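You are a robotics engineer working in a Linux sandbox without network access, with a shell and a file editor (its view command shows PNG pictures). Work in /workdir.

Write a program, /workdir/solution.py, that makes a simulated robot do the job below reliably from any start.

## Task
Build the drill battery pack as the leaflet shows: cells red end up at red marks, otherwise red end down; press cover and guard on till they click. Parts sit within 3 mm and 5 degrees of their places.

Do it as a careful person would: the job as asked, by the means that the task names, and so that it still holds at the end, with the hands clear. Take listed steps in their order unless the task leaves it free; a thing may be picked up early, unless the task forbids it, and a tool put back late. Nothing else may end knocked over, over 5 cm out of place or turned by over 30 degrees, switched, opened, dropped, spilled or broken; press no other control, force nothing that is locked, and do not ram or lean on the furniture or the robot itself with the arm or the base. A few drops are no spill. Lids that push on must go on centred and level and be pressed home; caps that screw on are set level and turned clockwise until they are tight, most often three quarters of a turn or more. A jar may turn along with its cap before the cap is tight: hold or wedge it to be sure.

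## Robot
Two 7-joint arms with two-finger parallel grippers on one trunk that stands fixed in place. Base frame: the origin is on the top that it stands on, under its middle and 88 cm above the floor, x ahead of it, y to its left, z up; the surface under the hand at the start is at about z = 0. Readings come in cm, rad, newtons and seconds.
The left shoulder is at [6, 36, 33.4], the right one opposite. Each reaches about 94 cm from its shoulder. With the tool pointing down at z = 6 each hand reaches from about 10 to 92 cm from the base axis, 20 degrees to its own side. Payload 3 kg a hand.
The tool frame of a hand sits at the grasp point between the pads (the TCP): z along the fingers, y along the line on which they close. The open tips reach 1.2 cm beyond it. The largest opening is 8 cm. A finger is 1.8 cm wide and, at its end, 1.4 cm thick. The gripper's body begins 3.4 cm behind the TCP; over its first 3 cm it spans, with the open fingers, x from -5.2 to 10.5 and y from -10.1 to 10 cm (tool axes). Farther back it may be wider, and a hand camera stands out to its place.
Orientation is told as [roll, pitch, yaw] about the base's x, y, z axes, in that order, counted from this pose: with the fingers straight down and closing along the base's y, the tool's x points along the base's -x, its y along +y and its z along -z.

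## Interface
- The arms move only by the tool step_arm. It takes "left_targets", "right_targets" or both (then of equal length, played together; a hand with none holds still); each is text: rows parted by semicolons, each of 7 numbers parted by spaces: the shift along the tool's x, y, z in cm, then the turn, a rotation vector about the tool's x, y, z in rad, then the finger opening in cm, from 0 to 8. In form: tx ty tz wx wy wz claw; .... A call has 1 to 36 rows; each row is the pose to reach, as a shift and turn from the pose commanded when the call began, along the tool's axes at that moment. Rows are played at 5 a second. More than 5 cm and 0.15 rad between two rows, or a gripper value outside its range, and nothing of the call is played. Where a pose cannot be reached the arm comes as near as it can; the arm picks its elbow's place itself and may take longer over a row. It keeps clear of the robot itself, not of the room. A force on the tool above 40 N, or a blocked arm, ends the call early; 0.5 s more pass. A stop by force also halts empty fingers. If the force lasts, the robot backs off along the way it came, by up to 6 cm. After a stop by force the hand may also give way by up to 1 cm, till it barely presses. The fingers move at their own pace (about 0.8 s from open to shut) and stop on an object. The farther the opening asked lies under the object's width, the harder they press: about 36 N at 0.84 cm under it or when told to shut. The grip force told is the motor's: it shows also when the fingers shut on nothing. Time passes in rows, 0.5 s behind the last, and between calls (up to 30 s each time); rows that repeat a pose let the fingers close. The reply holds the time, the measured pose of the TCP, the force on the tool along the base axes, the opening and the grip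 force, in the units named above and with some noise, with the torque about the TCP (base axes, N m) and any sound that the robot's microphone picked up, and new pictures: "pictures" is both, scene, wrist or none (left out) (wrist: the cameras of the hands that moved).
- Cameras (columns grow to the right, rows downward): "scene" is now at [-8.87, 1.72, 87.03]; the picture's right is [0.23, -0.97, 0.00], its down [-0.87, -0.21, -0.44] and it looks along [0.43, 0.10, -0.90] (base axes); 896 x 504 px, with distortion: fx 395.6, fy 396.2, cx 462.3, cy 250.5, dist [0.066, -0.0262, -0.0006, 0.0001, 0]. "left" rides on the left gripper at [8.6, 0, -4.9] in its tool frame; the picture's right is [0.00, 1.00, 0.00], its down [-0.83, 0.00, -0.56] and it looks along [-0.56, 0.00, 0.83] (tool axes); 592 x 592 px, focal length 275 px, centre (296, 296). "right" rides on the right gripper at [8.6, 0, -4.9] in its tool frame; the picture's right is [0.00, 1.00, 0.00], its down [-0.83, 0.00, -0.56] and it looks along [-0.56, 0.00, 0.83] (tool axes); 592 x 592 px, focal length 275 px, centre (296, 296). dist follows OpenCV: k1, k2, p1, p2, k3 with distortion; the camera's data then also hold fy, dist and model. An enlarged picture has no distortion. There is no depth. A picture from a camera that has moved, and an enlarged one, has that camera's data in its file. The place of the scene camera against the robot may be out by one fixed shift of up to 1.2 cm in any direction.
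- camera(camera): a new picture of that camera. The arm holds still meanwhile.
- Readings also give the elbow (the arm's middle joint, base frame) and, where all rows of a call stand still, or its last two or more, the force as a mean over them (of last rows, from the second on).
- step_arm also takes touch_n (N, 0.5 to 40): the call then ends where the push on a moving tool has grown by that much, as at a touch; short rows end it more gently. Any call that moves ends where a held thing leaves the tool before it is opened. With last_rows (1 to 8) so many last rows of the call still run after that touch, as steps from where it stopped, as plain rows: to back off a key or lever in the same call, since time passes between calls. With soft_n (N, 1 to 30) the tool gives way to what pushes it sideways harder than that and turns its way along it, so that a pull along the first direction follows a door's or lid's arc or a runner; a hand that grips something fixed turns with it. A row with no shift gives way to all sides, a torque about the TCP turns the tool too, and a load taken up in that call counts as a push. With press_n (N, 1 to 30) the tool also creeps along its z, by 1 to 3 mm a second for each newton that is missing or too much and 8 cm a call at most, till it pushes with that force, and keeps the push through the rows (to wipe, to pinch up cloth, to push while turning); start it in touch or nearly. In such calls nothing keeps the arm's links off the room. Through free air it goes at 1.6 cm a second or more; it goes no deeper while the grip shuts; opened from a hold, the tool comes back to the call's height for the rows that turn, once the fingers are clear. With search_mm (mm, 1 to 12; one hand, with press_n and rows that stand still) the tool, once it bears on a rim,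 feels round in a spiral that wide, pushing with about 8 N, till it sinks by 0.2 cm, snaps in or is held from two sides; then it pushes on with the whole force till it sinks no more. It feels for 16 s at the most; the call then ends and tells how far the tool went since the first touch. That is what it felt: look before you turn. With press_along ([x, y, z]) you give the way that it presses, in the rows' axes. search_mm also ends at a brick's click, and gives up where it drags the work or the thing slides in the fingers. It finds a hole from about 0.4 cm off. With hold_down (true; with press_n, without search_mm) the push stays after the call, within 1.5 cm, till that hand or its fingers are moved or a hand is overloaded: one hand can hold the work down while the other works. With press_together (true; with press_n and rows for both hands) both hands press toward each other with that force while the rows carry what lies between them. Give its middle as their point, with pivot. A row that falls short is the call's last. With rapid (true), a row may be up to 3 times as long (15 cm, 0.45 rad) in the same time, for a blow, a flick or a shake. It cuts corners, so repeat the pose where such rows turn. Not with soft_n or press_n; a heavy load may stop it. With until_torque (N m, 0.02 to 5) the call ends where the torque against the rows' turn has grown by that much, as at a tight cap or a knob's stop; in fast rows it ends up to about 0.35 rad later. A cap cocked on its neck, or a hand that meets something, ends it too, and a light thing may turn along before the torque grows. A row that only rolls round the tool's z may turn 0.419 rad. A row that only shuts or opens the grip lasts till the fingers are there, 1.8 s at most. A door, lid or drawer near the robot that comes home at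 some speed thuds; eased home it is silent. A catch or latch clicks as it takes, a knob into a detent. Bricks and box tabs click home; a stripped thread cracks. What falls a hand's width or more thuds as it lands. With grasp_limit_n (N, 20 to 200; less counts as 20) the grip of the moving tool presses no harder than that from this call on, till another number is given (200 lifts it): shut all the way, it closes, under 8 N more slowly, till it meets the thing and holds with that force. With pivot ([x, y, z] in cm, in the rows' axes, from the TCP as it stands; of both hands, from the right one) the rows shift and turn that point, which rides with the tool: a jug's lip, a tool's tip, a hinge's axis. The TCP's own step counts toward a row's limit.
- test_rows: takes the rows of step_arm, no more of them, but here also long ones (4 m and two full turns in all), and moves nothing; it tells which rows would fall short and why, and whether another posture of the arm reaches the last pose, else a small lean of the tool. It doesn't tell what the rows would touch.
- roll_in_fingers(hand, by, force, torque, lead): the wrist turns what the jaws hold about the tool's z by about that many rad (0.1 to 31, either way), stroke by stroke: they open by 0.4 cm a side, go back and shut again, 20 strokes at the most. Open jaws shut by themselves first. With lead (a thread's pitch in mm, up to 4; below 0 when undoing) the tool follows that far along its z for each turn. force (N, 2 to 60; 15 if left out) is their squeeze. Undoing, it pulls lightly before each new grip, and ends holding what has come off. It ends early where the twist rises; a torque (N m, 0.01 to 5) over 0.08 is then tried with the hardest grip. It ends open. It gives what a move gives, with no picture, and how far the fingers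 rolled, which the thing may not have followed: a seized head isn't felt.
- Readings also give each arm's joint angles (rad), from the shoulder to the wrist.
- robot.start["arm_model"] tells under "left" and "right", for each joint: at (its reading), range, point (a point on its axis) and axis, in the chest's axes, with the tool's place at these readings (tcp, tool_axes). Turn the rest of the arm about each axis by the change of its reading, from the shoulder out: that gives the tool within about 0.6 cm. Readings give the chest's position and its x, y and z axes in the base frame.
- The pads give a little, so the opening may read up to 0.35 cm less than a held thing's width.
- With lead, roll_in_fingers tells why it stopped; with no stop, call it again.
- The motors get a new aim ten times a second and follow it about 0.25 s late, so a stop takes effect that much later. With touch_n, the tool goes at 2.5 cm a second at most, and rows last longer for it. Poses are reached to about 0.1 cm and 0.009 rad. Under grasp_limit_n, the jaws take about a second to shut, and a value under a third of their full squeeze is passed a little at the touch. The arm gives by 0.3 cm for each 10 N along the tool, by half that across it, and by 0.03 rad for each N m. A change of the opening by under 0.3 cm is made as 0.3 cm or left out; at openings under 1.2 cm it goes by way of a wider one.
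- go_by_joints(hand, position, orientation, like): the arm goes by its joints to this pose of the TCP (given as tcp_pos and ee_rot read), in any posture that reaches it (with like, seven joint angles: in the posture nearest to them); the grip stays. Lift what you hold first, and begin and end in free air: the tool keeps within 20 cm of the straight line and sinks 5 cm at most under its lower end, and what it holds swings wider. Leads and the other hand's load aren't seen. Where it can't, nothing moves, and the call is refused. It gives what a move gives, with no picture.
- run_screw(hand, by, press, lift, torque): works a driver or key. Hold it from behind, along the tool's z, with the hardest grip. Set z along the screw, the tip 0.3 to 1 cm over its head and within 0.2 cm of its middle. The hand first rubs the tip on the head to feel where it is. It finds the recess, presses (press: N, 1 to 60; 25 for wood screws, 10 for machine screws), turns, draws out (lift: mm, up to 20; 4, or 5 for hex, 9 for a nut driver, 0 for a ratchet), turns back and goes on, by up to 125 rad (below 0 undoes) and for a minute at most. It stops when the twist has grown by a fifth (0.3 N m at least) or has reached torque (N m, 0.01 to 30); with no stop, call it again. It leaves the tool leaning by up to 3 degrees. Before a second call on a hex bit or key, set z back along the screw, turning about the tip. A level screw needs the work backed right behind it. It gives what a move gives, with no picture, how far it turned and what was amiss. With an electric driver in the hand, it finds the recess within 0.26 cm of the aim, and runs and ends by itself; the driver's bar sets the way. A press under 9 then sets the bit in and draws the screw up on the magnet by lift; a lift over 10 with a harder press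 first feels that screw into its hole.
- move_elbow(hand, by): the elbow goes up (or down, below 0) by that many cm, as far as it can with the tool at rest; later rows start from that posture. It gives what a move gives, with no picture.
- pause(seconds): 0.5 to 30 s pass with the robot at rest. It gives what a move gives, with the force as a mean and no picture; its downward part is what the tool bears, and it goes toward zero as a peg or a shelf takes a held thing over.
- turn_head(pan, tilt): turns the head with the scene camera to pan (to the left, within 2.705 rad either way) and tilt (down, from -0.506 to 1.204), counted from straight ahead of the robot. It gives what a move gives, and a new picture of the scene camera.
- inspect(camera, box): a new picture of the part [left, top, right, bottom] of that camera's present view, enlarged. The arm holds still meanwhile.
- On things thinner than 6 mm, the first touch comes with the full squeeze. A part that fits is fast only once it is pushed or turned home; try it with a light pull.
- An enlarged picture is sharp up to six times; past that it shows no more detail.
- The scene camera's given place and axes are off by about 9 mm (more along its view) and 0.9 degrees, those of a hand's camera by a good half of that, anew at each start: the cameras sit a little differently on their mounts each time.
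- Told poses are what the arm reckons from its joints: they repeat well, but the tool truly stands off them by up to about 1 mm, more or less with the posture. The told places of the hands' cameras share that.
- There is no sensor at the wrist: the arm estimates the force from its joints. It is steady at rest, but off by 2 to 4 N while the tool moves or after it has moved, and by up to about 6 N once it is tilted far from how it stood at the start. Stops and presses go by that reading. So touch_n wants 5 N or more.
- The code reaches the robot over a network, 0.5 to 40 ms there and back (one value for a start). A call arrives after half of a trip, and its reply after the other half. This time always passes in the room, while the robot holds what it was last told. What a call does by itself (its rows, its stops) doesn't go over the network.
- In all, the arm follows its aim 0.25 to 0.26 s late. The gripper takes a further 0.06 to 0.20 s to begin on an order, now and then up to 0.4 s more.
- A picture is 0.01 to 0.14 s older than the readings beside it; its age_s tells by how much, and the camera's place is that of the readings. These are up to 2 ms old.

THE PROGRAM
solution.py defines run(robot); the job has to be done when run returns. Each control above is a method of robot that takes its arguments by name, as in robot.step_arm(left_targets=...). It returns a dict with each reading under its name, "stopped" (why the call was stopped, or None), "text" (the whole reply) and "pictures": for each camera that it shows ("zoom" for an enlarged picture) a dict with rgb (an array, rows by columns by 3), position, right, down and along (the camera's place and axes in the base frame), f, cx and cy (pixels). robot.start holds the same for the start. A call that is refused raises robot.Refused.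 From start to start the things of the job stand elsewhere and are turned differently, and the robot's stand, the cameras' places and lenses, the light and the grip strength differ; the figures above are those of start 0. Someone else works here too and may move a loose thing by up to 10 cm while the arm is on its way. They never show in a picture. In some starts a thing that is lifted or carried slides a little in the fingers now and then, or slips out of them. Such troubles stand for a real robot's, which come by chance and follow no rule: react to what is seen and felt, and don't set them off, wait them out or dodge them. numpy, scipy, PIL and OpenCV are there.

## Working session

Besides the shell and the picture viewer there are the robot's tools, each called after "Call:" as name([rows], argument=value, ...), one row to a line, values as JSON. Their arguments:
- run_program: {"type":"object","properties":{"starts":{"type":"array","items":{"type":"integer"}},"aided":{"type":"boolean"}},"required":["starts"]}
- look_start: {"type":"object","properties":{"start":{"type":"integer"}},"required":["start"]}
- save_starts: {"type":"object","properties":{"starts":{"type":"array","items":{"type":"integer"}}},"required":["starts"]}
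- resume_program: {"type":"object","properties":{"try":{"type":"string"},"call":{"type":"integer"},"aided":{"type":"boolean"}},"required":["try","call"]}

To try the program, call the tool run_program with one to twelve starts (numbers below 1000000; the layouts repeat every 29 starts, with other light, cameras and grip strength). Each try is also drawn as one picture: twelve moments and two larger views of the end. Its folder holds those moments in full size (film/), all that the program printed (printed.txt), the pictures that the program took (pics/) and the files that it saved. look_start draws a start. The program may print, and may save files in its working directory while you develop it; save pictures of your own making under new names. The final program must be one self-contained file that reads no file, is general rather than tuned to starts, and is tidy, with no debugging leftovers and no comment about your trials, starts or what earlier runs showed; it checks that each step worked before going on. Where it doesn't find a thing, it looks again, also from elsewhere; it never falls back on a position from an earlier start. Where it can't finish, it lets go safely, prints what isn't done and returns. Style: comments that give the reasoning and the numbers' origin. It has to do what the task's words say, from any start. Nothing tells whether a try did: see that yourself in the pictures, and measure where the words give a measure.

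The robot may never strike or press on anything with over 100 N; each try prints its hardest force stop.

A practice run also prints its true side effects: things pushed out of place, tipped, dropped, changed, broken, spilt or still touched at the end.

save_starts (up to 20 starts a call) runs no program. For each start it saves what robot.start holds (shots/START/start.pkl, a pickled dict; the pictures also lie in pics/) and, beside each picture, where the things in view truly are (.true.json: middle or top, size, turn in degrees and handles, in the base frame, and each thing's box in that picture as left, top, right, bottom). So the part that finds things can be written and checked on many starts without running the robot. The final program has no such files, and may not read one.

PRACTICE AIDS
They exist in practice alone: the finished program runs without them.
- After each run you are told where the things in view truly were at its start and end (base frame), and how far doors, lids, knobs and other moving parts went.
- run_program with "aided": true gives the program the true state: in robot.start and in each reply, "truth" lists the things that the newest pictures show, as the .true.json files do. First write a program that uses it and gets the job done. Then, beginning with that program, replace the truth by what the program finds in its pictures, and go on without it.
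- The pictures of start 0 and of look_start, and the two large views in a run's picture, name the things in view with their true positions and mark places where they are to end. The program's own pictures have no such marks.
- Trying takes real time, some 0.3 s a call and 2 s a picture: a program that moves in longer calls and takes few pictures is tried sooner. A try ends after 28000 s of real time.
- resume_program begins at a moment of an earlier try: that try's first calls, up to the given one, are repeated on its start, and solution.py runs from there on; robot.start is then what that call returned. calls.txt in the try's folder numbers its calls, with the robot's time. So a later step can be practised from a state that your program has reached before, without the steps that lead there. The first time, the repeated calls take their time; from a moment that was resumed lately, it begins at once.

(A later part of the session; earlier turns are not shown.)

Call:
run_program(starts=[235,252,245,234,258,233,251,259,260,232,240,257])

```text
start 235: the program ran to its end; ended at 1152 s after 495 calls; force stops 0; side effects: none; picture: runs/041_start235/film.png
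truly, at the start (base frame, cm): pack cell middle [32.3, 44.8, 3.1], turned -90.0 degrees; pack cell middle [32.3, 39.6, 3.1], turned 90.0 degrees; pack cell middle [32.3, 34.4, 3.1], turned -90.0 degrees; pack cell middle [32.3, 29.2, 3.1], turned -90.0 degrees; pack cell middle [32.3, 24.0, 3.1], turned 90.0 degrees; pack cell middle [38.5, 44.8, 3.1], turned -90.0 degrees; pack cell middle [38.5, 39.6, 3.1], turned -90.0 degrees; pack cell middle [38.5, 34.4, 3.1], turned 90.0 degrees; pack cell middle [38.5, 29.2, 3.1], turned 90.0 degrees; pack cell middle [36.4, 20.0, 3.1], turned -80.0 degrees; link plate middle [22.8, -16.3, 3.2], turned 88.0 degrees; pack cover middle [37.9, -6.1, 4.5], turned 83.0 degrees; contact guard middle [44.5, 13.7, 1.3], turned -65.0 degrees; tire inflator air chuck middle [54.0, 2.0, 14.3], turned -90.0 degrees; tire inflator plug middle [69.7, 15.0, 20.0], turned -90.0 degrees; tire inflator middle [53.8, 10.0, 8.2], turned -90.0 degrees
truly, at the end (base frame, cm): pack cell middle [25.7, 10.3, 3.5], turned 16.0 degrees; pack cell middle [29.9, 13.0, 3.5], turned -75.0 degrees; pack cell middle [29.9, 10.4, 3.5], turned -114.0 degrees; pack cell middle [12.8, 29.8, 1.1], turned -4.0 degrees; pack cell middle [25.7, 13.0, 3.5], turned -168.0 degrees; pack cell middle [29.9, 7.7, 3.5], turned -129.0 degrees; pack cell middle [25.8, 18.3, 3.5], turned 24.0 degrees; pack cell middle [25.7, 15.6, 3.5], turned -16.0 degrees; pack cell middle [29.8, 18.3, 3.5], turned 77.0 degrees; pack cell middle [29.9, 15.7, 3.5], turned -122.0 degrees; link plate middle [22.8, -16.3, 3.2], turned 88.0 degrees; pack cover middle [37.9, -6.1, 4.5], turned 83.0 degrees; contact guard middle [24.3, -1.3, 1.7], turned 121.0 degrees; arbor press lever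 middle [59.9, -37.3, 35.0], turned to -0.0 degrees (shut 0.0, open 110.0); hydraulic press ram middle [57.0, 72.0, 26.8], slid to 0.0 (shut 0.0, open 7.0); bench vise moving jaw middle [34.0, -73.4, 8.7], slid to 0.0 (shut -4.0, open 5.9)
truly, parts that move: tire inflator pressure dial turns from 0 (shut) to 120 (open) degrees: 0 at the start, 0 to 0 on the way, 0 at the end; tire inflator start button slides from 0 (shut) to 4 (open) mm: -0 at the start, -0 to -0 on the way, -0 at the end; hydraulic press ram slides from 0 (shut) to 70 (open) mm: 0 at the start, 0 to 0 on the way, 0 at the end; arbor press lever turns from 0 (shut) to 110 (open) degrees: -0 at the start, -0 to -0 on the way, -0 at the end; bench vise moving jaw slides from -40 (shut) to 59 (open) mm: 0 at the start, 0 to 0 on the way, 0 at the end
Trouble: the cell slipped out of the right hand.
Trouble: the cell slipped out of the right hand.
Trouble: the cell slipped out of the left hand.
Trouble: no hand can take the cell.
Trouble: no hand can take the cell.
Trouble: no hand can take the cell.
Trouble: no hand can take the cell.
Trouble: no hand can take the cell.
Trouble: no hand can take the cell.
Trouble: no hand can take the cell.
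Trouble: no hand can take the cell.
Not done: 1 of the cells, the plate, the cover, the guard.

start 252: the program ran to its end; ended at 586 s after 326 calls; force stops 0; side effects: none; picture: runs/041_start252/film.png
truly, at the start (base frame, cm): pack cell middle [32.3, 44.8, 3.1], turned -90.0 degrees; pack cell middle [32.3, 39.6, 3.1], turned 90.0 degrees; pack cell middle [29.3, 35.7, 3.1], turned 129.0 degrees; pack cell middle [32.3, 29.2, 3.1], turned -90.0 degrees; pack cell middle [32.3, 24.0, 3.1], turned 90.0 degrees; pack cell middle [37.3, 49.0, 2.2], turned 109.0 degrees; pack cell middle [46.3, 40.9, 1.1], turned 91.0 degrees; pack cell middle [38.5, 34.4, 3.1], turned 90.0 degrees; pack cell middle [38.5, 29.2, 3.1], turned 90.0 degrees; pack cell middle [46.2, 23.8, 1.1], turned -90.0 degrees; link plate middle [21.6, -9.7, 3.2], turned -34.0 degrees; contact guard middle [44.4, 14.9, 1.3], turned -33.0 degrees; tire inflator plug middle [69.7, 15.0, 20.0], turned -90.0 degrees; tire inflator air chuck middle [54.0, 2.0, 14.3], turned -90.0 degrees; tire inflator middle [53.8, 10.0, 8.2], turned -90.0 degrees; tire inflator cord middle [66.7, 11.3, 5.5]
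truly, at the end (base frame, cm): link plate middle [27.9, 13.0, 7.8], turned -90.0 degrees; pack cover middle [27.9, 13.0, 5.7], turned -90.0 degrees; contact guard middle [27.9, 10.4, 10.1], turned 90.0 degrees; arbor press lever middle [59.9, -37.3, 35.0], turned to -0.0 degrees (shut 0.0, open 110.0); hydraulic press ram middle [57.0, 72.0, 26.8], slid to 0.0 (shut 0.0, open 7.0); bench vise moving jaw middle [34.0, -73.4, 8.7], slid to 0.0 (shut -4.0, open 5.9)
truly, parts that move: tire inflator pressure dial turns from 0 (shut) to 120 (open) degrees: 0 at the start, 0 to 0 on the way, 0 at the end; tire inflator start button slides from 0 (shut) to 4 (open) mm: -0 at the start, -0 to -0 on the way, -0 at the end; hydraulic press ram slides from 0 (shut) to 70 (open) mm: 0 at the start, 0 to 0 on the way, 0 at the end; arbor press lever turns from 0 (shut) to 110 (open) degrees: -0 at the start, -0 to -0 on the way, -0 at the end; arbor press ram slides from 0 (shut) to 60 (open) mm: -0 at the start, -0 to -0 on the way, -0 at the end; bench vise moving jaw slides from -40 (shut) to 59 (open) mm: 0 at the start, 0 to 0 on the way, 0 at the end
The pack is built.

start 245: the program ran to its end; ended at 719 s after 422 calls; force stops 0; side effects: none; picture: runs/041_start245/film.png
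truly, at the start (base frame, cm): pack cell middle [30.3, 51.2, 1.1], turned 0.0 degrees; pack cell middle [32.3, 39.6, 3.1], turned 90.0 degrees; pack cell middle [32.3, 34.4, 3.1], turned -90.0 degrees; pack cell middle [32.3, 29.2, 3.1], turned -90.0 degrees; pack cell middle [32.3, 24.0, 3.1], turned 90.0 degrees; pack cell middle [36.8, 51.5, 1.1], turned -1.0 degrees; pack cell middle [44.2, 40.6, 2.2], turned -47.0 degrees; pack cell middle [38.5, 34.4, 3.1], turned 90.0 degrees; pack cell middle [38.5, 29.2, 3.1], turned 90.0 degrees; pack cell middle [38.5, 24.0, 3.1], turned -90.0 degrees; link plate middle [23.5, -11.9, 3.2], turned 135.0 degrees; pack cover middle [37.4, -9.2, 4.5], turned -90.0 degrees; contact guard middle [42.9, 17.2, 1.7], turned -65.0 degrees; tire inflator plug middle [69.7, 15.0, 20.0], turned -90.0 degrees; tire inflator air chuck middle [54.0, 2.0, 14.3], turned -90.0 degrees; tire inflator middle [53.8, 10.0, 8.2], turned -90.0 degrees
truly, at the end (base frame, cm): link plate middle [27.8, 13.0, 7.8], turned -90.0 degrees; pack cover middle [27.8, 12.9, 5.7], turned -90.0 degrees; contact guard middle [27.8, 10.3, 10.1], turned -90.0 degrees; arbor press lever middle [59.9, -37.3, 35.0], turned to -0.0 degrees (shut 0.0, open 110.0); hydraulic press ram middle [57.0, 72.0, 26.8], slid to 0.0 (shut 0.0, open 7.0); bench vise moving jaw middle [34.0, -73.4, 8.7], slid to 0.0 (shut -4.0, open 5.9)
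truly, parts that move: tire inflator pressure dial turns from 0 (shut) to 120 (open) degrees: 0 at the start, 0 to 0 on the way, 0 at the end; arbor press lever turns from 0 (shut) to 110 (open) degrees: -0 at the start, -0 to -0 on the way, -0 at the end; hydraulic press ram slides from 0 (shut) to 70 (open) mm: 0 at the start, 0 to 0 on the way, 0 at the end; tire inflator start button slides from 0 (shut) to 4 (open) mm: -0 at the start, -0 to -0 on the way, -0 at the end; bench vise moving jaw slides from -40 (shut) to 59 (open) mm: 0 at the start, 0 to 0 on the way, 0 at the end; measuring drawer slides from 0 (shut) to 352 (open) mm: 0 at the start, 0 to 0 on the way, 0 at the end
Trouble: the cell slipped out of the right hand.
The pack is built.

start 234: the program ran to its end; ended at 667 s after 370 calls; force stops 0; side effects: none; picture: runs/041_start234/film.png
truly, at the start (base frame, cm): pack cell middle [28.9, 45.4, 3.1], turned -98.0 degrees; pack cell middle [32.3, 39.6, 3.1], turned 90.0 degrees; pack cell middle [32.3, 34.4, 3.1], turned -90.0 degrees; pack cell middle [32.3, 29.2, 3.1], turned -90.0 degrees; pack cell middle [32.3, 24.0, 3.1], turned 90.0 degrees; pack cell middle [46.9, 45.9, 1.1], turned 90.0 degrees; pack cell middle [42.6, 37.9, 3.1], turned -40.0 degrees; pack cell middle [38.5, 34.4, 3.1], turned 90.0 degrees; pack cell middle [38.5, 29.2, 3.1], turned 90.0 degrees; pack cell middle [46.0, 14.9, 1.1], turned 89.0 degrees; link plate middle [22.2, -9.1, 3.2], turned -164.0 degrees; pack cover middle [37.4, -9.2, 4.5], turned -90.0 degrees; contact guard middle [23.9, 41.4, 1.7], turned 108.0 degrees; tire inflator air chuck middle [54.0, 2.0, 14.3], turned -90.0 degrees; tire inflator plug middle [69.7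, 15.0, 20.0], turned -90.0 degrees; tire inflator middle [53.8, 10.0, 8.2], turned -90.0 degrees
truly, at the end (base frame, cm): link plate middle [27.8, 13.0, 7.8], turned -90.0 degrees; pack cover middle [27.8, 13.0, 5.7], turned -90.0 degrees; contact guard middle [27.8, 10.4, 10.1], turned 90.0 degrees; arbor press lever middle [59.9, -37.3, 35.0], turned to -0.0 degrees (shut 0.0, open 110.0); hydraulic press ram middle [57.0, 72.0, 26.8], slid to 0.0 (shut 0.0, open 7.0); bench vise moving jaw middle [34.0, -73.4, 8.7], slid to 0.0 (shut -4.0, open 5.9)
truly, parts that move: tire inflator start button slides from 0 (shut) to 4 (open) mm: -0 at the start, -0 to -0 on the way, -0 at the end; arbor press lever turns from 0 (shut) to 110 (open) degrees: -0 at the start, -0 to -0 on the way, -0 at the end; hydraulic press ram slides from 0 (shut) to 70 (open) mm: 0 at the start, 0 to 0 on the way, 0 at the end; tire inflator pressure dial turns from 0 (shut) to 120 (open) degrees: 0 at the start, 0 to 0 on the way, 0 at the end; bench vise moving jaw slides from -40 (shut) to 59 (open) mm: 0 at the start, 0 to 0 on the way, 0 at the end; spanners drawer slides from 0 (shut) to 352 (open) mm: 0 at the start, 0 to 0 on the way, 0 at the end; measuring drawer slides from 0 (shut) to 352 (open) mm: 0 at the start, 0 to 0 on the way, 0 at the end
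Trouble: the cell slipped out of the right hand.
Trouble: there is no room to take the cell this way.
The pack is built.

start 258: the program ran to its end; ended at 658 s after 343 calls; force stops 0; side effects: none; picture: runs/041_start258/film.png
truly, at the start (base frame, cm): pack cell middle [32.3, 44.8, 3.1], turned -90.0 degrees; pack cell middle [32.3, 39.6, 3.1], turned 90.0 degrees; pack cell middle [32.3, 34.4, 3.1], turned -90.0 degrees; pack cell middle [32.3, 29.2, 3.1], turned -90.0 degrees; pack cell middle [32.3, 24.0, 3.1], turned 90.0 degrees; pack cell middle [42.9, 45.3, 3.1], turned -131.0 degrees; pack cell middle [44.4, 35.6, 2.2], turned -136.0 degrees; pack cell middle [38.5, 34.4, 3.1], turned 90.0 degrees; pack cell middle [38.5, 29.2, 3.1], turned 90.0 degrees; pack cell middle [45.3, 15.3, 1.1], turned -86.0 degrees; link plate middle [21.9, -6.7, 3.2], turned -153.0 degrees; pack cover middle [37.4, -17.1, 4.5], turned 101.0 degrees; contact guard middle [23.5, 26.4, 1.7], turned 68.0 degrees; tire inflator air chuck middle [54.0, 2.0, 14.3], turned -90.0 degrees; tire inflator plug middle [69.7, 15.0, 20.0], turned -90.0 degrees; tire inflator middle [53.8, 10.0, 8.2], turned -90.0 degrees
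truly, at the end (base frame, cm): link plate middle [27.9, 13.0, 7.8], turned -90.0 degrees; pack cover middle [27.9, 13.0, 5.7], turned -90.0 degrees; contact guard middle [27.9, 10.4, 10.1], turned -90.0 degrees; arbor press lever middle [59.9, -37.3, 35.0], turned to -0.0 degrees (shut 0.0, open 110.0); hydraulic press ram middle [57.0, 72.0, 26.8], slid to 0.0 (shut 0.0, open 7.0); bench vise moving jaw middle [34.0, -73.4, 8.7], slid to 0.0 (shut -4.0, open 5.9); battery pack leaflet middle [22.1, 72.9, 13.3], turned -61.0 degrees
truly, parts that move: hydraulic press ram slides from 0 (shut) to 70 (open) mm: 0 at the start, 0 to 0 on the way, 0 at the end; tire inflator start button slides from 0 (shut) to 4 (open) mm: -0 at the start, -0 to -0 on the way, -0 at the end; arbor press lever turns from 0 (shut) to 110 (open) degrees: -0 at the start, -0 to -0 on the way, -0 at the end; tire inflator pressure dial turns from 0 (shut) to 120 (open) degrees: 0 at the start, 0 to 0 on the way, 0 at the end; bench vise moving jaw slides from -40 (shut) to 59 (open) mm: 0 at the start, 0 to 0 on the way, 0 at the end
Trouble: the right hand has no clear way.
Trouble: the right hand has no clear way.
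The pack is built.

start 233: the program ran to its end; ended at 486 s after 274 calls; force stops 0; side effects: none; picture: runs/041_start233/film.png
truly, at the start (base frame, cm): pack cell middle [32.3, 39.8, 3.1], turned -90.0 degrees; pack cell middle [32.3, 34.6, 3.1], turned 90.0 degrees; pack cell middle [32.3, 29.4, 3.1], turned -90.0 degrees; pack cell middle [32.3, 24.2, 3.1], turned -90.0 degrees; pack cell middle [32.3, 19.0, 3.1], turned 90.0 degrees; pack cell middle [44.2, 44.4, 2.2], turned -126.0 degrees; pack cell middle [42.6, 37.3, 3.1], turned 66.0 degrees; pack cell middle [38.5, 29.4, 3.1], turned 90.0 degrees; pack cell middle [38.5, 24.2, 3.1], turned 90.0 degrees; pack cell middle [41.3, 16.2, 3.1], turned -123.0 degrees; link plate middle [20.7, -15.2, 3.2], turned 59.0 degrees; pack cover middle [39.2, -17.6, 4.5], turned -95.0 degrees; contact guard middle [20.7, 28.6, 1.7], turned -88.0 degrees; tire inflator air chuck middle [54.0, -3.0, 14.3], turned -90.0 degrees; tire inflator plug middle [69.7, 10.0, 20.0], turned -90.0 degrees; tire inflator middle [53.8, 5.0, 8.2], turned -90.0 degrees
truly, at the end (base frame, cm): link plate middle [27.8, 8.0, 7.8], turned -90.0 degrees; pack cover middle [27.8, 8.0, 5.7], turned -90.0 degrees; contact guard middle [27.8, 5.4, 10.1], turned 90.0 degrees; arbor press lever middle [59.9, -42.3, 35.0], turned to -0.0 degrees (shut 0.0, open 110.0); hydraulic press ram middle [57.0, 67.0, 26.8], slid to 0.0 (shut 0.0, open 7.0); battery pack leaflet middle [20.6, 71.8, 13.3], turned -56.0 degrees; arbor press ram middle [65.0, -49.0, 24.8], slid to -0.0 (shut 0.0, open 6.0)
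truly, parts that move: hydraulic press ram slides from 0 (shut) to 70 (open) mm: 0 at the start, 0 to 0 on the way, 0 at the end; tire inflator start button slides from 0 (shut) to 4 (open) mm: -0 at the start, -0 to -0 on the way, -0 at the end; tire inflator pressure dial turns from 0 (shut) to 120 (open) degrees: 0 at the start, 0 to 0 on the way, 0 at the end; arbor press lever turns from 0 (shut) to 110 (open) degrees: -0 at the start, -0 to -0 on the way, -0 at the end; locks drawer slides from 0 (shut) to 352 (open) mm: 0 at the start, 0 to 0 on the way, 0 at the end; arbor press ram slides from 0 (shut) to 60 (open) mm: -0 at the start, -0 to -0 on the way, -0 at the end
The pack is built.

start 251: the program ran to its end; ended at 580 s after 301 calls; force stops 0; side effects: none; picture: runs/041_start251/film.png
truly, at the start (base frame, cm): pack cell middle [32.3, 44.8, 3.1], turned -90.0 degrees; pack cell middle [32.3, 39.6, 3.1], turned 90.0 degrees; pack cell middle [32.3, 34.4, 3.1], turned -90.0 degrees; pack cell middle [32.3, 29.2, 3.1], turned -90.0 degrees; pack cell middle [32.3, 24.0, 3.1], turned 90.0 degrees; pack cell middle [36.6, 51.8, 1.1], turned -178.0 degrees; pack cell middle [44.3, 39.2, 2.2], turned 74.0 degrees; pack cell middle [38.5, 34.4, 3.1], turned 90.0 degrees; pack cell middle [38.5, 29.2, 3.1], turned 90.0 degrees; pack cell middle [35.0, 17.2, 3.1], turned -108.0 degrees; link plate middle [22.5, -12.3, 3.2], turned 119.0 degrees; pack cover middle [37.9, -5.4, 4.5], turned 93.0 degrees; contact guard middle [22.3, 37.1, 1.7], turned 123.0 degrees; tire inflator plug middle [69.7, 15.0, 20.0], turned -90.0 degrees; tire inflator air chuck middle [54.0, 2.0, 14.3], turned -90.0 degrees; ball pressurizer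 cap middle [65.0, 37.0, 22.8], turned 90.0 degrees
truly, at the end (base frame, cm): link plate middle [27.8, 13.1, 7.8], turned -90.0 degrees; pack cover middle [27.8, 13.1, 5.7], turned -90.0 degrees; contact guard middle [27.8, 10.5, 10.1], turned 90.0 degrees; arbor press lever middle [59.9, -37.3, 35.0], turned to -0.0 degrees (shut 0.0, open 110.0); hydraulic press ram middle [57.0, 72.0, 26.8], slid to 0.0 (shut 0.0, open 7.0); bench vise moving jaw middle [34.0, -73.4, 8.7], slid to 0.0 (shut -4.0, open 5.9); battery pack leaflet middle [24.4, 75.4, 13.3], turned -62.0 degrees
truly, parts that move: arbor press lever turns from 0 (shut) to 110 (open) degrees: -0 at the start, -0 to -0 on the way, -0 at the end; tire inflator pressure dial turns from 0 (shut) to 120 (open) degrees: 0 at the start, 0 to 0 on the way, 0 at the end; tire inflator start button slides from 0 (shut) to 4 (open) mm: -0 at the start, -0 to -0 on the way, -0 at the end; bench vise moving jaw slides from -40 (shut) to 59 (open) mm: 0 at the start, 0 to 0 on the way, 0 at the end; hydraulic press ram slides from 0 (shut) to 70 (open) mm: 0 at the start, 0 to 0 on the way, 0 at the end
The pack is built.

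start 259: the program ran to its end; ended at 798 s after 367 calls; force stops 0; side effects: none; picture: runs/041_start259/film.png
truly, at the start (base frame, cm): pack cell middle [32.3, 44.8, 3.1], turned -90.0 degrees; pack cell middle [32.3, 39.6, 3.1], turned 90.0 degrees; pack cell middle [32.3, 34.4, 3.1], turned -90.0 degrees; pack cell middle [32.3, 29.2, 3.1], turned -90.0 degrees; pack cell middle [32.3, 24.0, 3.1], turned 90.0 degrees; pack cell middle [38.5, 44.8, 3.1], turned -90.0 degrees; pack cell middle [41.5, 39.5, 3.1], turned -135.0 degrees; pack cell middle [38.5, 34.4, 3.1], turned 90.0 degrees; pack cell middle [38.5, 29.2, 3.1], turned 90.0 degrees; pack cell middle [40.0, 17.1, 3.1], turned 3.0 degrees; link plate middle [19.2, -7.8, 3.0], turned -43.0 degrees; pack cover middle [37.4, -9.2, 4.5], turned -90.0 degrees; contact guard middle [19.3, 28.2, 1.2], turned 86.0 degrees; tire inflator air chuck middle [54.0, 2.0, 14.3], turned -90.0 degrees; tire inflator middle [53.8, 10.0, 8.2], turned -90.0 degrees; tire inflator pressure dial middle [47.2, 15.5, 6.0], turned to 0.0 degrees (shut 0.0, open 120.0)
truly, at the end (base frame, cm): pack cell middle [25.7, 7.8, 3.4], turned 128.0 degrees; pack cell middle [25.8, 15.8, 3.4], turned -77.0 degrees; pack cell middle [29.9, 10.5, 3.4], turned -107.0 degrees; pack cell middle [29.9, 15.7, 3.4], turned -31.0 degrees; pack cell middle [29.9, 18.4, 3.4], turned 46.0 degrees; pack cell middle [25.8, 10.4, 3.4], turned -126.0 degrees; pack cell middle [25.8, 13.1, 3.4], turned 90.0 degrees; pack cell middle [29.9, 7.8, 3.4], turned -6.0 degrees; pack cell middle [29.9, 13.1, 3.4], turned 92.0 degrees; pack cell middle [25.8, 18.4, 3.4], turned 147.0 degrees; link plate middle [27.8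, 13.1, 7.8], turned -90.0 degrees; pack cover middle [27.8, 13.1, 5.7], turned -90.0 degrees; contact guard middle [27.8, 10.5, 10.1], turned 90.0 degrees; arbor press lever middle [59.9, -37.3, 35.0], turned to -0.0 degrees (shut 0.0, open 110.0); hydraulic press ram middle [57.0, 72.0, 26.8], slid to 0.0 (shut 0.0, open 7.0); bench vise moving jaw middle [34.0, -73.4, 8.7], slid to 0.0 (shut -4.0, open 5.9)
truly, parts that move: tire inflator pressure dial turns from 0 (shut) to 120 (open) degrees: 0 at the start, 0 to 0 on the way, 0 at the end; tire inflator start button slides from 0 (shut) to 4 (open) mm: -0 at the start, -0 to -0 on the way, -0 at the end; hydraulic press ram slides from 0 (shut) to 70 (open) mm: 0 at the start, 0 to 0 on the way, 0 at the end; arbor press lever turns from 0 (shut) to 110 (open) degrees: -0 at the start, -0 to -0 on the way, -0 at the end; spanners drawer slides from 0 (shut) to 352 (open) mm: 0 at the start, 0 to 0 on the way, 0 at the end; locks drawer slides from 0 (shut) to 352 (open) mm: 0 at the start, 0 to 0 on the way, 0 at the end; bench vise moving jaw slides from -40 (shut) to 59 (open) mm: 0 at the start, 0 to 0 on the way, 0 at the end
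Trouble: the plate is not where it was.
Trouble: no hand can take the plate.
Trouble: no hand can take the plate.
The pack is built.

start 260: the program ran to its end; ended at 607 s after 320 calls; force stops 0; side effects: none; picture: runs/041_start260/film.png
truly, at the start (base frame, cm): pack cell middle [32.3, 44.8, 3.1], turned -90.0 degrees; pack cell middle [32.3, 39.6, 3.1], turned 90.0 degrees; pack cell middle [32.3, 34.4, 3.1], turned -90.0 degrees; pack cell middle [32.3, 29.2, 3.1], turned -90.0 degrees; pack cell middle [32.3, 24.0, 3.1], turned 90.0 degrees; pack cell middle [38.5, 44.8, 3.1], turned -90.0 degrees; pack cell middle [38.5, 39.6, 3.1], turned -90.0 degrees; pack cell middle [38.5, 34.4, 3.1], turned 90.0 degrees; pack cell middle [38.5, 29.2, 3.1], turned 90.0 degrees; pack cell middle [39.9, 20.9, 3.1], turned -53.0 degrees; link plate middle [18.6, -10.6, 3.0], turned 33.0 degrees; pack cover middle [37.4, -9.2, 4.5], turned -90.0 degrees; contact guard middle [20.2, 31.2, 1.5], turned 29.0 degrees; tire inflator plug middle [69.7, 15.0, 20.0], turned -90.0 degrees; tire inflator air chuck middle [54.0, 2.0, 14.3], turned -90.0 degrees; tire inflator middle [53.8, 10.0, 8.2], turned -90.0 degrees
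truly, at the end (base frame, cm): link plate middle [27.7, 13.0, 7.8], turned -90.0 degrees; pack cover middle [27.8, 13.0, 5.7], turned -90.0 degrees; contact guard middle [27.8, 10.4, 10.1], turned 90.0 degrees; arbor press lever middle [59.9, -37.3, 35.0], turned to -0.0 degrees (shut 0.0, open 110.0); hydraulic press ram middle [57.0, 72.0, 26.8], slid to 0.0 (shut 0.0, open 7.0); bench vise moving jaw middle [34.0, -73.4, 8.7], slid to 0.0 (shut -4.0, open 5.9)
truly, parts that move: hydraulic press ram slides from 0 (shut) to 70 (open) mm: 0 at the start, 0 to 0 on the way, 0 at the end; tire inflator pressure dial turns from 0 (shut) to 120 (open) degrees: 0 at the start, 0 to 0 on the way, 0 at the end; arbor press lever turns from 0 (shut) to 110 (open) degrees: -0 at the start, -0 to -0 on the way, -0 at the end; tire inflator start button slides from 0 (shut) to 4 (open) mm: -0 at the start, -0 to -0 on the way, -0 at the end; bench vise moving jaw slides from -40 (shut) to 59 (open) mm: 0 at the start, 0 to 0 on the way, 0 at the end; locks drawer slides from 0 (shut) to 352 (open) mm: 0 at the start, 0 to 0 on the way, 0 at the end
Trouble: the cell slipped out of the right hand.
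The pack is built.

start 232: the program ran to its end; ended at 849 s after 419 calls; force stops 0; side effects: none; picture: runs/041_start232/film.png
truly, at the start (base frame, cm): pack cell middle [31.5, 50.6, 1.1], turned 177.0 degrees; pack cell middle [32.3, 39.6, 3.1], turned 90.0 degrees; pack cell middle [32.3, 34.4, 3.1], turned -90.0 degrees; pack cell middle [32.3, 29.2, 3.1], turned -90.0 degrees; pack cell middle [32.3, 24.0, 3.1], turned 90.0 degrees; pack cell middle [38.5, 44.8, 3.1], turned -90.0 degrees; pack cell middle [47.0, 39.3, 1.1], turned 91.0 degrees; pack cell middle [38.5, 34.4, 3.1], turned 90.0 degrees; pack cell middle [38.5, 29.2, 3.1], turned 90.0 degrees; pack cell middle [42.7, 17.4, 3.1], turned 23.0 degrees; link plate middle [18.1, -5.4, 3.0], turned -19.0 degrees; pack cover middle [39.8, -9.2, 4.5], turned -94.0 degrees; contact guard middle [41.7, 4.6, 1.7], turned 141.0 degrees; tire inflator plug middle [69.7, 15.0, 20.0], turned -90.0 degrees; tire inflator air chuck middle [54.0, 2.0, 14.3], turned -90.0 degrees; tire inflator cord middle [66.7, 11.3, 5.5]
truly, at the end (base frame, cm): link plate middle [27.8, 13.0, 7.8], turned -90.0 degrees; pack cover middle [27.8, 13.1, 5.7], turned -90.0 degrees; contact guard middle [27.8, 10.5, 10.1], turned 90.0 degrees; arbor press lever middle [59.9, -37.3, 35.0], turned to -0.0 degrees (shut 0.0, open 110.0); hydraulic press ram middle [57.0, 72.0, 26.8], slid to 0.0 (shut 0.0, open 7.0); bench vise moving jaw middle [34.0, -73.4, 8.7], slid to 0.0 (shut -4.0, open 5.9)
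truly, parts that move: tire inflator start button slides from 0 (shut) to 4 (open) mm: -0 at the start, -0 to -0 on the way, -0 at the end; tire inflator pressure dial turns from 0 (shut) to 120 (open) degrees: 0 at the start, 0 to 0 on the way, 0 at the end; hydraulic press ram slides from 0 (shut) to 70 (open) mm: 0 at the start, 0 to 0 on the way, 0 at the end; arbor press lever turns from 0 (shut) to 110 (open) degrees: -0 at the start, -0 to -0 on the way, -0 at the end; bench vise moving jaw slides from -40 (shut) to 59 (open) mm: 0 at the start, 0 to 0 on the way, 0 at the end; measuring drawer slides from 0 (shut) to 352 (open) mm: 0 at the start, 0 to 0 on the way, 0 at the end; spanners drawer slides from 0 (shut) to 352 (open) mm: 0 at the start, 0 to 0 on the way, 0 at the end
Trouble: the left hand did not get clear of the cell.
Trouble: the plate is not where it was.
Trouble: no hand can take the plate.
Trouble: the guard cannot be made out in the right hand.
The pack is built.

start 240: the program ran to its end; ended at 621 s after 364 calls; force stops 0; side effects: none; picture: runs/041_start240/film.png
truly, at the start (base frame, cm): pack cell middle [28.9, 46.5, 1.1], turned 1.0 degrees; pack cell middle [32.3, 34.6, 3.1], turned 90.0 degrees; pack cell middle [28.5, 26.4, 3.1], turned 23.0 degrees; pack cell middle [32.3, 24.2, 3.1], turned -90.0 degrees; pack cell middle [32.3, 19.0, 3.1], turned 90.0 degrees; pack cell middle [38.9, 44.2, 2.2], turned -10.0 degrees; pack cell middle [46.6, 36.7, 1.1], turned -90.0 degrees; pack cell middle [38.5, 29.4, 3.1], turned 90.0 degrees; pack cell middle [38.5, 24.2, 3.1], turned 90.0 degrees; pack cell middle [37.4, 13.2, 3.1], turned 35.0 degrees; link plate middle [22.2, -16.4, 3.2], turned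 140.0 degrees; pack cover middle [37.4, -14.2, 4.5], turned -90.0 degrees; contact guard middle [27.7, -3.7, 1.7], turned -178.0 degrees; tire inflator plug middle [69.7, 10.0, 20.0], turned -90.0 degrees; tire inflator air chuck middle [54.0, -3.0, 14.3], turned -90.0 degrees; tire inflator cord middle [66.7, 6.3, 5.5]
truly, at the end (base frame, cm): link plate middle [27.9, 8.0, 7.8], turned -90.0 degrees; pack cover middle [27.9, 8.0, 5.7], turned -90.0 degrees; contact guard middle [27.9, 5.4, 10.1], turned -90.0 degrees; arbor press lever middle [59.9, -42.3, 35.0], turned to -0.0 degrees (shut 0.0, open 110.0); hydraulic press ram middle [57.0, 67.0, 26.8], slid to 0.0 (shut 0.0, open 7.0); battery pack leaflet middle [20.9, 70.0, 13.3], turned -58.0 degrees; arbor press ram middle [65.0, -49.0, 24.8], slid to -0.0 (shut 0.0, open 6.0)
truly, parts that move: hydraulic press ram slides from 0 (shut) to 70 (open) mm: 0 at the start, 0 to 0 on the way, 0 at the end; tire inflator start button slides from 0 (shut) to 4 (open) mm: -0 at the start, -0 to -0 on the way, -0 at the end; tire inflator pressure dial turns from 0 (shut) to 120 (open) degrees: 0 at the start, 0 to 0 on the way, 0 at the end; measuring drawer slides from 0 (shut) to 352 (open) mm: 0 at the start, 0 to 0 on the way, 0 at the end; arbor press lever turns from 0 (shut) to 110 (open) degrees: -0 at the start, -0 to -0 on the way, -0 at the end; arbor press ram slides from 0 (shut) to 60 (open) mm: -0 at the start, -0 to -0 on the way, -0 at the end
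Trouble: the cell slipped out of the right hand.
Trouble: the cell slipped out of the right hand.
The pack is built.

start 257: the program ran to its end; ended at 547 s after 274 calls; force stops 0; side effects: none; picture: runs/041_start257/film.png
truly, at the start (base frame, cm): pack cell middle [36.7, 48.7, 2.2], turned -85.0 degrees; pack cell middle [32.3, 39.6, 3.1], turned 90.0 degrees; pack cell middle [32.3, 34.4, 3.1], turned -90.0 degrees; pack cell middle [32.3, 29.2, 3.1], turned -90.0 degrees; pack cell middle [32.3, 24.0, 3.1], turned 90.0 degrees; pack cell middle [38.5, 44.8, 3.1], turned -90.0 degrees; pack cell middle [38.5, 39.6, 3.1], turned -90.0 degrees; pack cell middle [38.5, 34.4, 3.1], turned 90.0 degrees; pack cell middle [38.5, 29.2, 3.1], turned 90.0 degrees; pack cell middle [38.4, 17.6, 3.1], turned 168.0 degrees; link plate middle [21.0, -11.4, 3.2], turned -132.0 degrees; pack cover middle [37.4, -9.2, 4.5], turned -90.0 degrees; contact guard middle [35.7, 8.8, 1.7], turned -61.0 degrees; tire inflator air chuck middle [54.0, 2.0, 14.3], turned -90.0 degrees; tire inflator plug middle [69.7, 15.0, 20.0], turned -90.0 degrees; tire inflator middle [53.8, 10.0, 8.2], turned -90.0 degrees
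truly, at the end (base frame, cm): pack cell middle [25.8, 7.7, 3.5], turned -77.0 degrees; pack cell middle [25.8, 15.7, 3.5], turned -83.0 degrees; pack cell middle [25.7, 18.2, 3.5], turned -77.0 degrees; pack cell middle [29.9, 10.4, 3.5], turned -88.0 degrees; pack cell middle [29.9, 18.3, 3.5], turned 50.0 degrees; pack cell middle [25.8, 10.4, 3.5], turned 116.0 degrees; pack cell middle [25.8, 13.0, 3.5], turned 126.0 degrees; pack cell middle [29.9, 7.7, 3.5], turned -31.0 degrees; pack cell middle [29.9, 13.0, 3.5], turned 76.0 degrees; pack cell middle [29.9, 15.6, 3.5], turned -103.0 degrees; link plate middle [21.0, -11.4, 3.2], turned -132.0 degrees; pack cover middle [37.4, -9.2, 4.5], turned -90.0 degrees; contact guard middle [34.0, -16.2, 6.7], turned -90.0 degrees; arbor press lever middle [59.9, -37.3, 35.0], turned to -0.0 degrees (shut 0.0, open 110.0); hydraulic press ram middle [57.0, 72.0, 26.8], slid to 0.0 (shut 0.0, open 7.0); bench vise moving jaw middle [34.0, -73.4, 8.7], slid to 0.0 (shut -4.0, open 5.9)
truly, parts that move: tire inflator start button slides from 0 (shut) to 4 (open) mm: -0 at the start, -0 to -0 on the way, -0 at the end; tire inflator pressure dial turns from 0 (shut) to 120 (open) degrees: 0 at the start, 0 to 0 on the way, 0 at the end; arbor press lever turns from 0 (shut) to 110 (open) degrees: -0 at the start, -0 to -0 on the way, -0 at the end; hydraulic press ram slides from 0 (shut) to 70 (open) mm: 0 at the start, 0 to 0 on the way, 0 at the end; bench vise moving jaw slides from -40 (shut) to 59 (open) mm: 0 at the start, 0 to 0 on the way, 0 at the end; arbor press ram slides from 0 (shut) to 60 (open) mm: -0 at the start, -0 to -0 on the way, -0 at the end
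Trouble: the right hand has no clear way.
Trouble: the right hand has no clear way.
Trouble: the right hand has no clear way.
Trouble: the right hand has no clear way.
Trouble: the right hand has no clear way.
Trouble: the right hand has no clear way.
Trouble: the right hand has no clear way.
Trouble: the right hand has no clear way.
Not done: the plate, the cover, the guard.
```

```bash
cd /workdir; grep -l "leant\|blocked" runs/041_*/log.txt; grep -n "leant\|blocked" runs/041_*/log.txt | cut -c1-300; grep -v '^  #' runs/041_start257/log.txt | tail -n 32 | cut -c1-260; grep -n "route.*guard" -A22 runs/041_start257/log.txt | cut -c1-260
```

```text
STEP (1, -1) after call 165 cpu 53
 route 4.7 cell [38.6 44.9  3.1] [-0.  0.  1.] l c0.7 tilt0.45 yaw-64 gap 1.4 -> r c0.6 tilt0.00 yaw90
  refit 0.81 [-0.054 -0.026  0.009] [ 0.    -0.     0.005]
  held 0.93 (2) [-0.109 -0.103  0.023] [0.004 0.01  0.002]
  held 0.92 (2) [-0.016  0.037 -0.022] [ 0.002  0.003 -0.   ]
  lowered 0.01 [-0.065  0.009 -0.005  0.     0.001  0.001]
STEP (2, -1) after call 195 cpu 56
 route 6.3 cell [36.8 48.8  2.2] [-0. -0.  1.] l c5.0 tilt0.25 yaw-99 gap 1.4 -> l c1.1 tilt0.25 yaw-90
  refit 0.70 [-0.021 -0.018  0.008] [-0.001  0.002 -0.004]
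  held 0.85 (2) [ 0.016 -0.016  0.021] [ 0.001 -0.003  0.   ]
  lowered 0.10 [-0.005  0.005 -0.102 -0.002 -0.007  0.004]
  cells [0.0, 0.94, 0.89, 0.0, 0.95, 0.0, 0.89, 0.0, 0.94, 0.0, 0.89, 0.0, 0.0, 0.94, 0.89, 0.0, 0.0, 0.94, 0.89, 0.0, 0.84, 0.0, 0.89, 0.0, 0.94, 0.0, 0.89, 0.0, 0.0, 0.94, 0.89, 0.0, 0.0, 0.94, 0.89, 0.0, 0.86, 0.0, 0.89, 0.0] 0
 route 6.3 guard [35.8  8.8  0.9] [-0. -0.  1.] r c1.1 tilt0.25 yaw29 gap 1.4 -> r c0.5 tilt0.25 yaw-150
  refit 0.94 [-0.056  0.027  0.009] [-0.     0.    -0.007]
 ASIDE
 TROUBLE the right hand has no clear way
 ASIDE
 TROUBLE the right hand has no clear way
 ASIDE
 TROUBLE the right hand has no clear way
 ASIDE
 TROUBLE the right hand has no clear way
 ASIDE
 TROUBLE the right hand has no clear way
 ASIDE
 TROUBLE the right hand has no clear way
 ASIDE
 TROUBLE the right hand has no clear way
 ASIDE
 TROUBLE the right hand has no clear way
  lowered 7.18 [-0.02   0.004 -7.18   0.     0.003 -0.002]
END cpu 123
249: route 6.3 guard [35.8  8.8  0.9] [-0. -0.  1.] r c1.1 tilt0.25 yaw29 gap 1.4 -> r c0.5 tilt0.25 yaw-150
250-  #218 404.2 go_b r [36.44  9.17 30.04] o2.78 F [0.8, 1.2, 0.2] q [ 1.   0.2 -0.1  1.9  0.1  1.3  0.4]  
251-  #219 406.3 step r [36.46  9.17  9.09] o4.79 F [0.7, 0.7, 0.1] q [0.9 0.5 0.  2.1 0.1 0.8 0.3]  
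252-  #220 camera
253-  refit 0.94 [-0.056  0.027  0.009] [-0.     0.    -0.007]
254-  #222 409.9 step r [36.39  9.21  3.22] o4.79 F [1.2, -0.6, -0.2] q [0.9 0.6 0.  2.  0.1 0.7 0.3] {'touch_n': 8} 
255-  #223 411.5 step r [36.39  9.21  3.21] o3.34 F [1.2, -0.6, -0.2] q [0.9 0.6 0.  2.  0.1 0.7 0.3]  
256- ASIDE
257-  #225 413.9 step r [36.41  9.17 22.03] o3.34 F [1.6, 0.9, -1.9] q [0.9 0.2 0.1 2.  0.1 1.1 0.4]  
258-  #226 415.9 go_b r [ 33.97 -16.27  37.98] o3.34 F [1.5, 2.3, -0.6] q [ 0.7 -0.5 -0.1  2.4 -0.   1.5  0.1]  
259-  #227 420.9 go_b r [ 33.98 -16.18  38.01] o3.34 F [0.6, 1.0, -0.4] q [ 0.8 -0.9 -0.2  2.7 -0.2  1.  -2.9]  
260-  #228 426.5 go_b r [ 34.02 -16.2   38.06] o3.34 F [0.2, 0.2, -0.8] q [ 0.6 -0.7 -0.   2.6 -0.   1.3  0.6]  
261-  #230 427.9 step r [ 34.02 -16.2   38.06] o3.34 F [0.2, 0.2, -0.8] q [ 0.6 -0.7 -0.   2.6 -0.   1.3  0.6]  
262- TROUBLE the right hand has no clear way
263- ASIDE
264-  #231 429.0 go_b r [ 34.02 -16.2   38.06] o3.34 F [0.2, 0.2, -0.8] q [ 0.6 -0.7 -0.   2.6 -0.   1.3  0.6]  
265-  #232 434.6 go_b r [ 33.97 -16.22  38.05] o3.34 F [1.3, 0.4, -1.8] q [ 0.8 -0.9 -0.2  2.7 -0.2  1.  -2.9]  
266-  #233 440.2 go_b r [ 34.02 -16.22  38.02] o3.33 F [0.5, 0.6, -0.2] q [ 0.6 -0.7 -0.   2.6 -0.   1.2  0.6]  
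267-  #235 441.6 step r [ 34.02 -16.22  38.01] o3.33 F [0.5, 0.7, -0.2] q [ 0.6 -0.7 -0.   2.6 -0.   1.2  0.6]  
268- TROUBLE the right hand has no clear way
269- ASIDE
270-  #236 442.7 go_b r [ 34.02 -16.22  38.01] o3.33 F [0.4, 0.7, -0.2] q [ 0.6 -0.7 -0.   2.6 -0.   1.2  0.6]  
271-  #237 448.3 go_b r [ 33.99 -16.22  38.04] o3.33 F [1.2, 0.6, 0.2] q [ 0.8 -0.9 -0.2  2.7 -0.2  1.  -2.9]  
```

```bash
cd /workdir && ls runs/041_start257/*.pkl; cat t_mid.py; cat t_way.py | head -40; grep -n "FAR_SIDE" src/*.py; grep -n "no clear way" -B14 runs/041_start258/log.txt | cut -c1-220 | head -70
```

```text
runs/041_start257/state039.pkl
runs/041_start257/views039.pkl
# t_mid.py RUN N... : state after the mid-job surveys viewsN.pkl -> tmp/mid/RUN/state.pkl
from t_find import *
import re
def mid(run,ns):
    d='runs/'+run; st=pickle.load(open(sorted(glob.glob(d+'/state*.pkl'))[0],'rb')); case=st['arms'][0]['case']
    steps=[(int(m.group(2)),m.group(1)) for m in re.finditer(r'STEP (.*) after call (\d+)',open(d+'/log.txt').read())]
    done=list(dict.fromkeys(s for c,s in steps if c<ns[0]))[:-1]; sc=Scene(case); sc.hues=st['hues']
    sc.free=np.unpackbits(st['free'])[:sc.free.size].reshape(sc.free.shape).astype(bool)
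    for s in done:
        if s[0]=='(': c,r=eval(s); sc.packed[c,r]=Part('cell',case@shift(c*PITCH,r*ROW,.15))
        else: sc.packed[s]=Part(s,case@shift(z={'plate':2.3,'cover':-1.1}[s]))
    vs=[unpk(t) for n in ns for t in pickle.load(open(f'{d}/views{n:03d}.pkl','rb'))]
    for kind,k in COUNTS.items(): sc.find(vs,kind,k-sum(p.kind==kind for p in sc.packed.values()))
    sc.carve(vs)
    print([(p.kind[:2],*p.frame[:3,3].round(1).tolist(),p.frame[:3,2].round(2).tolist()) for p in sc.parts])
    st.update(others=sc.others,parts=[(p.kind,p.frame) for p in sc.parts],done={k:(p.kind,p.frame) for k,p in sc.packed.items()},free=np.packbits(sc.free))
    os.makedirs(f'tmp/mid/{run}',exist_ok=True); pickle.dump(st,open(f'tmp/mid/{run}/state.pkl','wb'))
if __name__=='__main__': mid(sys.argv[1],[int(a) for a in sys.argv[2:]])
from t_plan import *
sc=scene_of('runs/026_start136/state040.pkl')
r=Rb(); r.start=pickle.load(open(f'shots/20/start.pkl','rb')); job=Job(r); job.scene=sc; R,L=job.arms
part=min(sc.parts,key=lambda p:length(p.frame[:2,3]-(46,41)))
sc.parts=[p for p in sc.parts if p.kind!='cell' or p is part or p.frame[0,3]>45]
job.red_up={(c,r):(c%2==0)==(r<0) for r in (1,-1) for c in range(-2,3)}
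hold=[h for h in holds(part) if h.gap==LOOSE and h.cost==3]
for h in hold:
    s=best_stand(L,h,alike(part,h),h.opening,Chart(sc))
    if s.arm: print(desc(s),s.tool[:3,3],s.joints); st=s
L.aim=L.tool=st.tool; L.joints=st.joints; L.load=part; L.hold=st.hold
R.aim=R.tool=tool_pose((28,-55.8,48))
chart=Chart(sc,[part]); pts=job.outfit(L)
hub=tool_pose((34,16.2,38))
for height in (16,22,30,40):
    start,end=(at_height(each,max(each[2,3],height)) for each in (L.aim,hub))
    first,last=L.posture(start,L.joints),L.posture(end,None)
    path=np.linspace(first,last,3+int(14*abs(last-first).max())); tools=L.forward(path)[0]; swept=apply_all(tools,pts)
    uw=np.linalg.norm(tools[:,None,:2,3]-tools[[0,-1],:2,3],axis=2).min(1)>12
    print(height,first.round(1),last.round(1),'maxx',swept[uw,:,0].max() if uw.any() else 0,swept[...,0].max(),chart.room(swept),chart.room(L.link_points(path)).min())
from t_why import hmap
cv2.imwrite('tmp/a.png',hmap(sc,46,38,22,2,apply(st.tool,pts))[:,:,::-1])
src/c_scene.py:6:FAR_SIDE = 54                       # behind this x stand tall machines with levers, so swings stay short of it
src/c_scene.py:254:        heights = np.where(self.free[-1], heights, np.where(broad * self.places[..., 0] > FAR_SIDE - 3, 99, 33))
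src/f_job.py:77:            return (not (swept[under_way, :, 0] > FAR_SIDE).any()
178-  #159 inspect
179-  held 1.00 (2) [ 0.019 -0.006  0.027] [ 0.003 -0.007  0.001]
180-  #160 311.6 step l [29.97  7.74  5.04] o2.13 F [-0.2, -0.7, 0.9] q [ 1.2  0.2 -0.3  2.7 -0.2  0.5 -0.5] {'touch_n': 8} stopped in row 15 (left hand): the force on the tool changed by as much as was asked; the comman
181-  lowered -0.02 [ 0.02  -0.     0.025  0.002 -0.005 -0.003]
182-  #161 312.8 step l [29.97  7.74  5.04] o2.83 F [-0.1, -0.7, 0.4] q [ 1.2  0.2 -0.3  2.7 -0.2  0.5 -0.5]  
183-  #162 314.5 step l [29.98  7.72 15.97] o2.83 F [-1.4, 0.1, 0.5] q [ 1.2 -0.1 -0.3  2.7 -0.3  0.8 -0.4]  
184-STEP (-2, -1) after call 162 cpu 81
185- route 1.4 cell [44.4 35.6  2.2] [ 0. -0.  1.] r c0.6 tilt0.25 yaw-122 gap 1.4 -> r c0.5 tilt0.25 yaw0
186-  #164 316.7 step l [29.98  7.62 30.  ] o2.83 F [-1.2, -0.5, 0.6] q [ 1.3 -0.4 -0.3  2.5 -0.3  1.2 -0.5]  
187-  #165 320.7 go_b l [27.95 55.77 48.03] o2.83 F [-0.6, 0.4, 0.1] q [-0.7 -0.8  0.   2.4  0.   1.6 -0.7]  
188-  #166 322.8 go_b r [ 33.98 -16.14  37.98] o2.75 F [0.2, 1.4, 0.2] q [-0.3 -0.9  0.7  2.5  0.5  1.4  0.1]  
189-  #167 328.1 go_b r [ 34.01 -16.21  37.99] o2.75 F [-0.9, 0.8, -0.6] q [ 1.2 -1.  -0.5  2.7 -0.4  1.1 -3.2]  
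190-  #168 334.1 go_b r [ 34.04 -16.22  38.  ] o2.75 F [-0.5, -1.6, 1.7] q [ 0.6 -0.7 -0.   2.6 -0.   1.2  0.6]  
191-  #170 335.6 step r [ 34.04 -16.22  38.  ] o2.75 F [-0.5, -1.6, 1.6] q [ 0.6 -0.7 -0.   2.6 -0.   1.2  0.6]  
192: TROUBLE the right hand has no clear way
--
312-  refit 0.98 [-0.045 -0.032  0.011] [-0.    -0.001  0.005]
313-  #274 541.0 step r [22.75 24.72  2.58] o7.99 F [-0.9, -0.3, 0.9] q [ 1.   0.8  0.3  1.9  0.1  0.5 -1.6] {'touch_n': 8} 
314-  #275 542.6 step r [22.82 24.75  2.6 ] o3.35 F [-0.7, 0.8, 2.3] q [ 1.   0.8  0.3  1.9  0.1  0.5 -1.6]  
315- ASIDE
316-  #277 544.8 step r [25.96 22.63 22.04] o3.35 F [-0.6, -0.8, 0.0] q [ 0.8  0.4  0.4  1.9  0.1  0.9 -1.6]  
317-  #278 547.7 go_b r [46.89 34.97 21.96] o3.35 F [-1.2, -0.7, 0.3] q [ 1.1  0.9 -0.1  1.1  0.1  0.9 -0. ]  
318-  #279 549.7 step r [46.86 35.07  6.63] o3.35 F [-0.5, -0.9, 1.0] q [ 1.1  1.1 -0.1  1.1  0.1  0.7 -0.1]  
319-  #280 552.8 step r [46.85 35.04  1.69] o3.35 F [-0.3, -0.9, 5.0] q [ 1.1  1.2 -0.1  1.   0.1  0.7 -0.1] {'touch_n': 8} 
320-  lowered 0.05 [-0.035  0.029 -0.048 -0.001  0.001 -0.005]
321-  #281 554.0 step r [46.87 35.05  1.43] o4.75 F [-0.9, -0.3, 1.4] q [ 1.1  1.3 -0.1  1.   0.1  0.7 -0.1]  
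322-  #282 555.1 step r [46.82 34.99  6.73] o4.75 F [-1.8, -0.9, 0.0] q [ 1.1  1.1 -0.1  1.1  0.1  0.7 -0.1]  
323-STEP plate after call 282 cpu 158
324- route 2.4 plate [21.9 -6.7  0.9] [0. 0. 1.] l c1.9 tilt0.25 yaw-153 gap 1.4 -> l c0.3 tilt0.25 yaw-90
325-  #284 562.7 step r [ 33.93 -16.32  38.  ] o4.75 F [-1.4, 0.5, -0.4] q [ 0.9 -0.9 -0.3  2.7 -0.2  1.  -0.3]  
326: TROUBLE the right hand has no clear way
```

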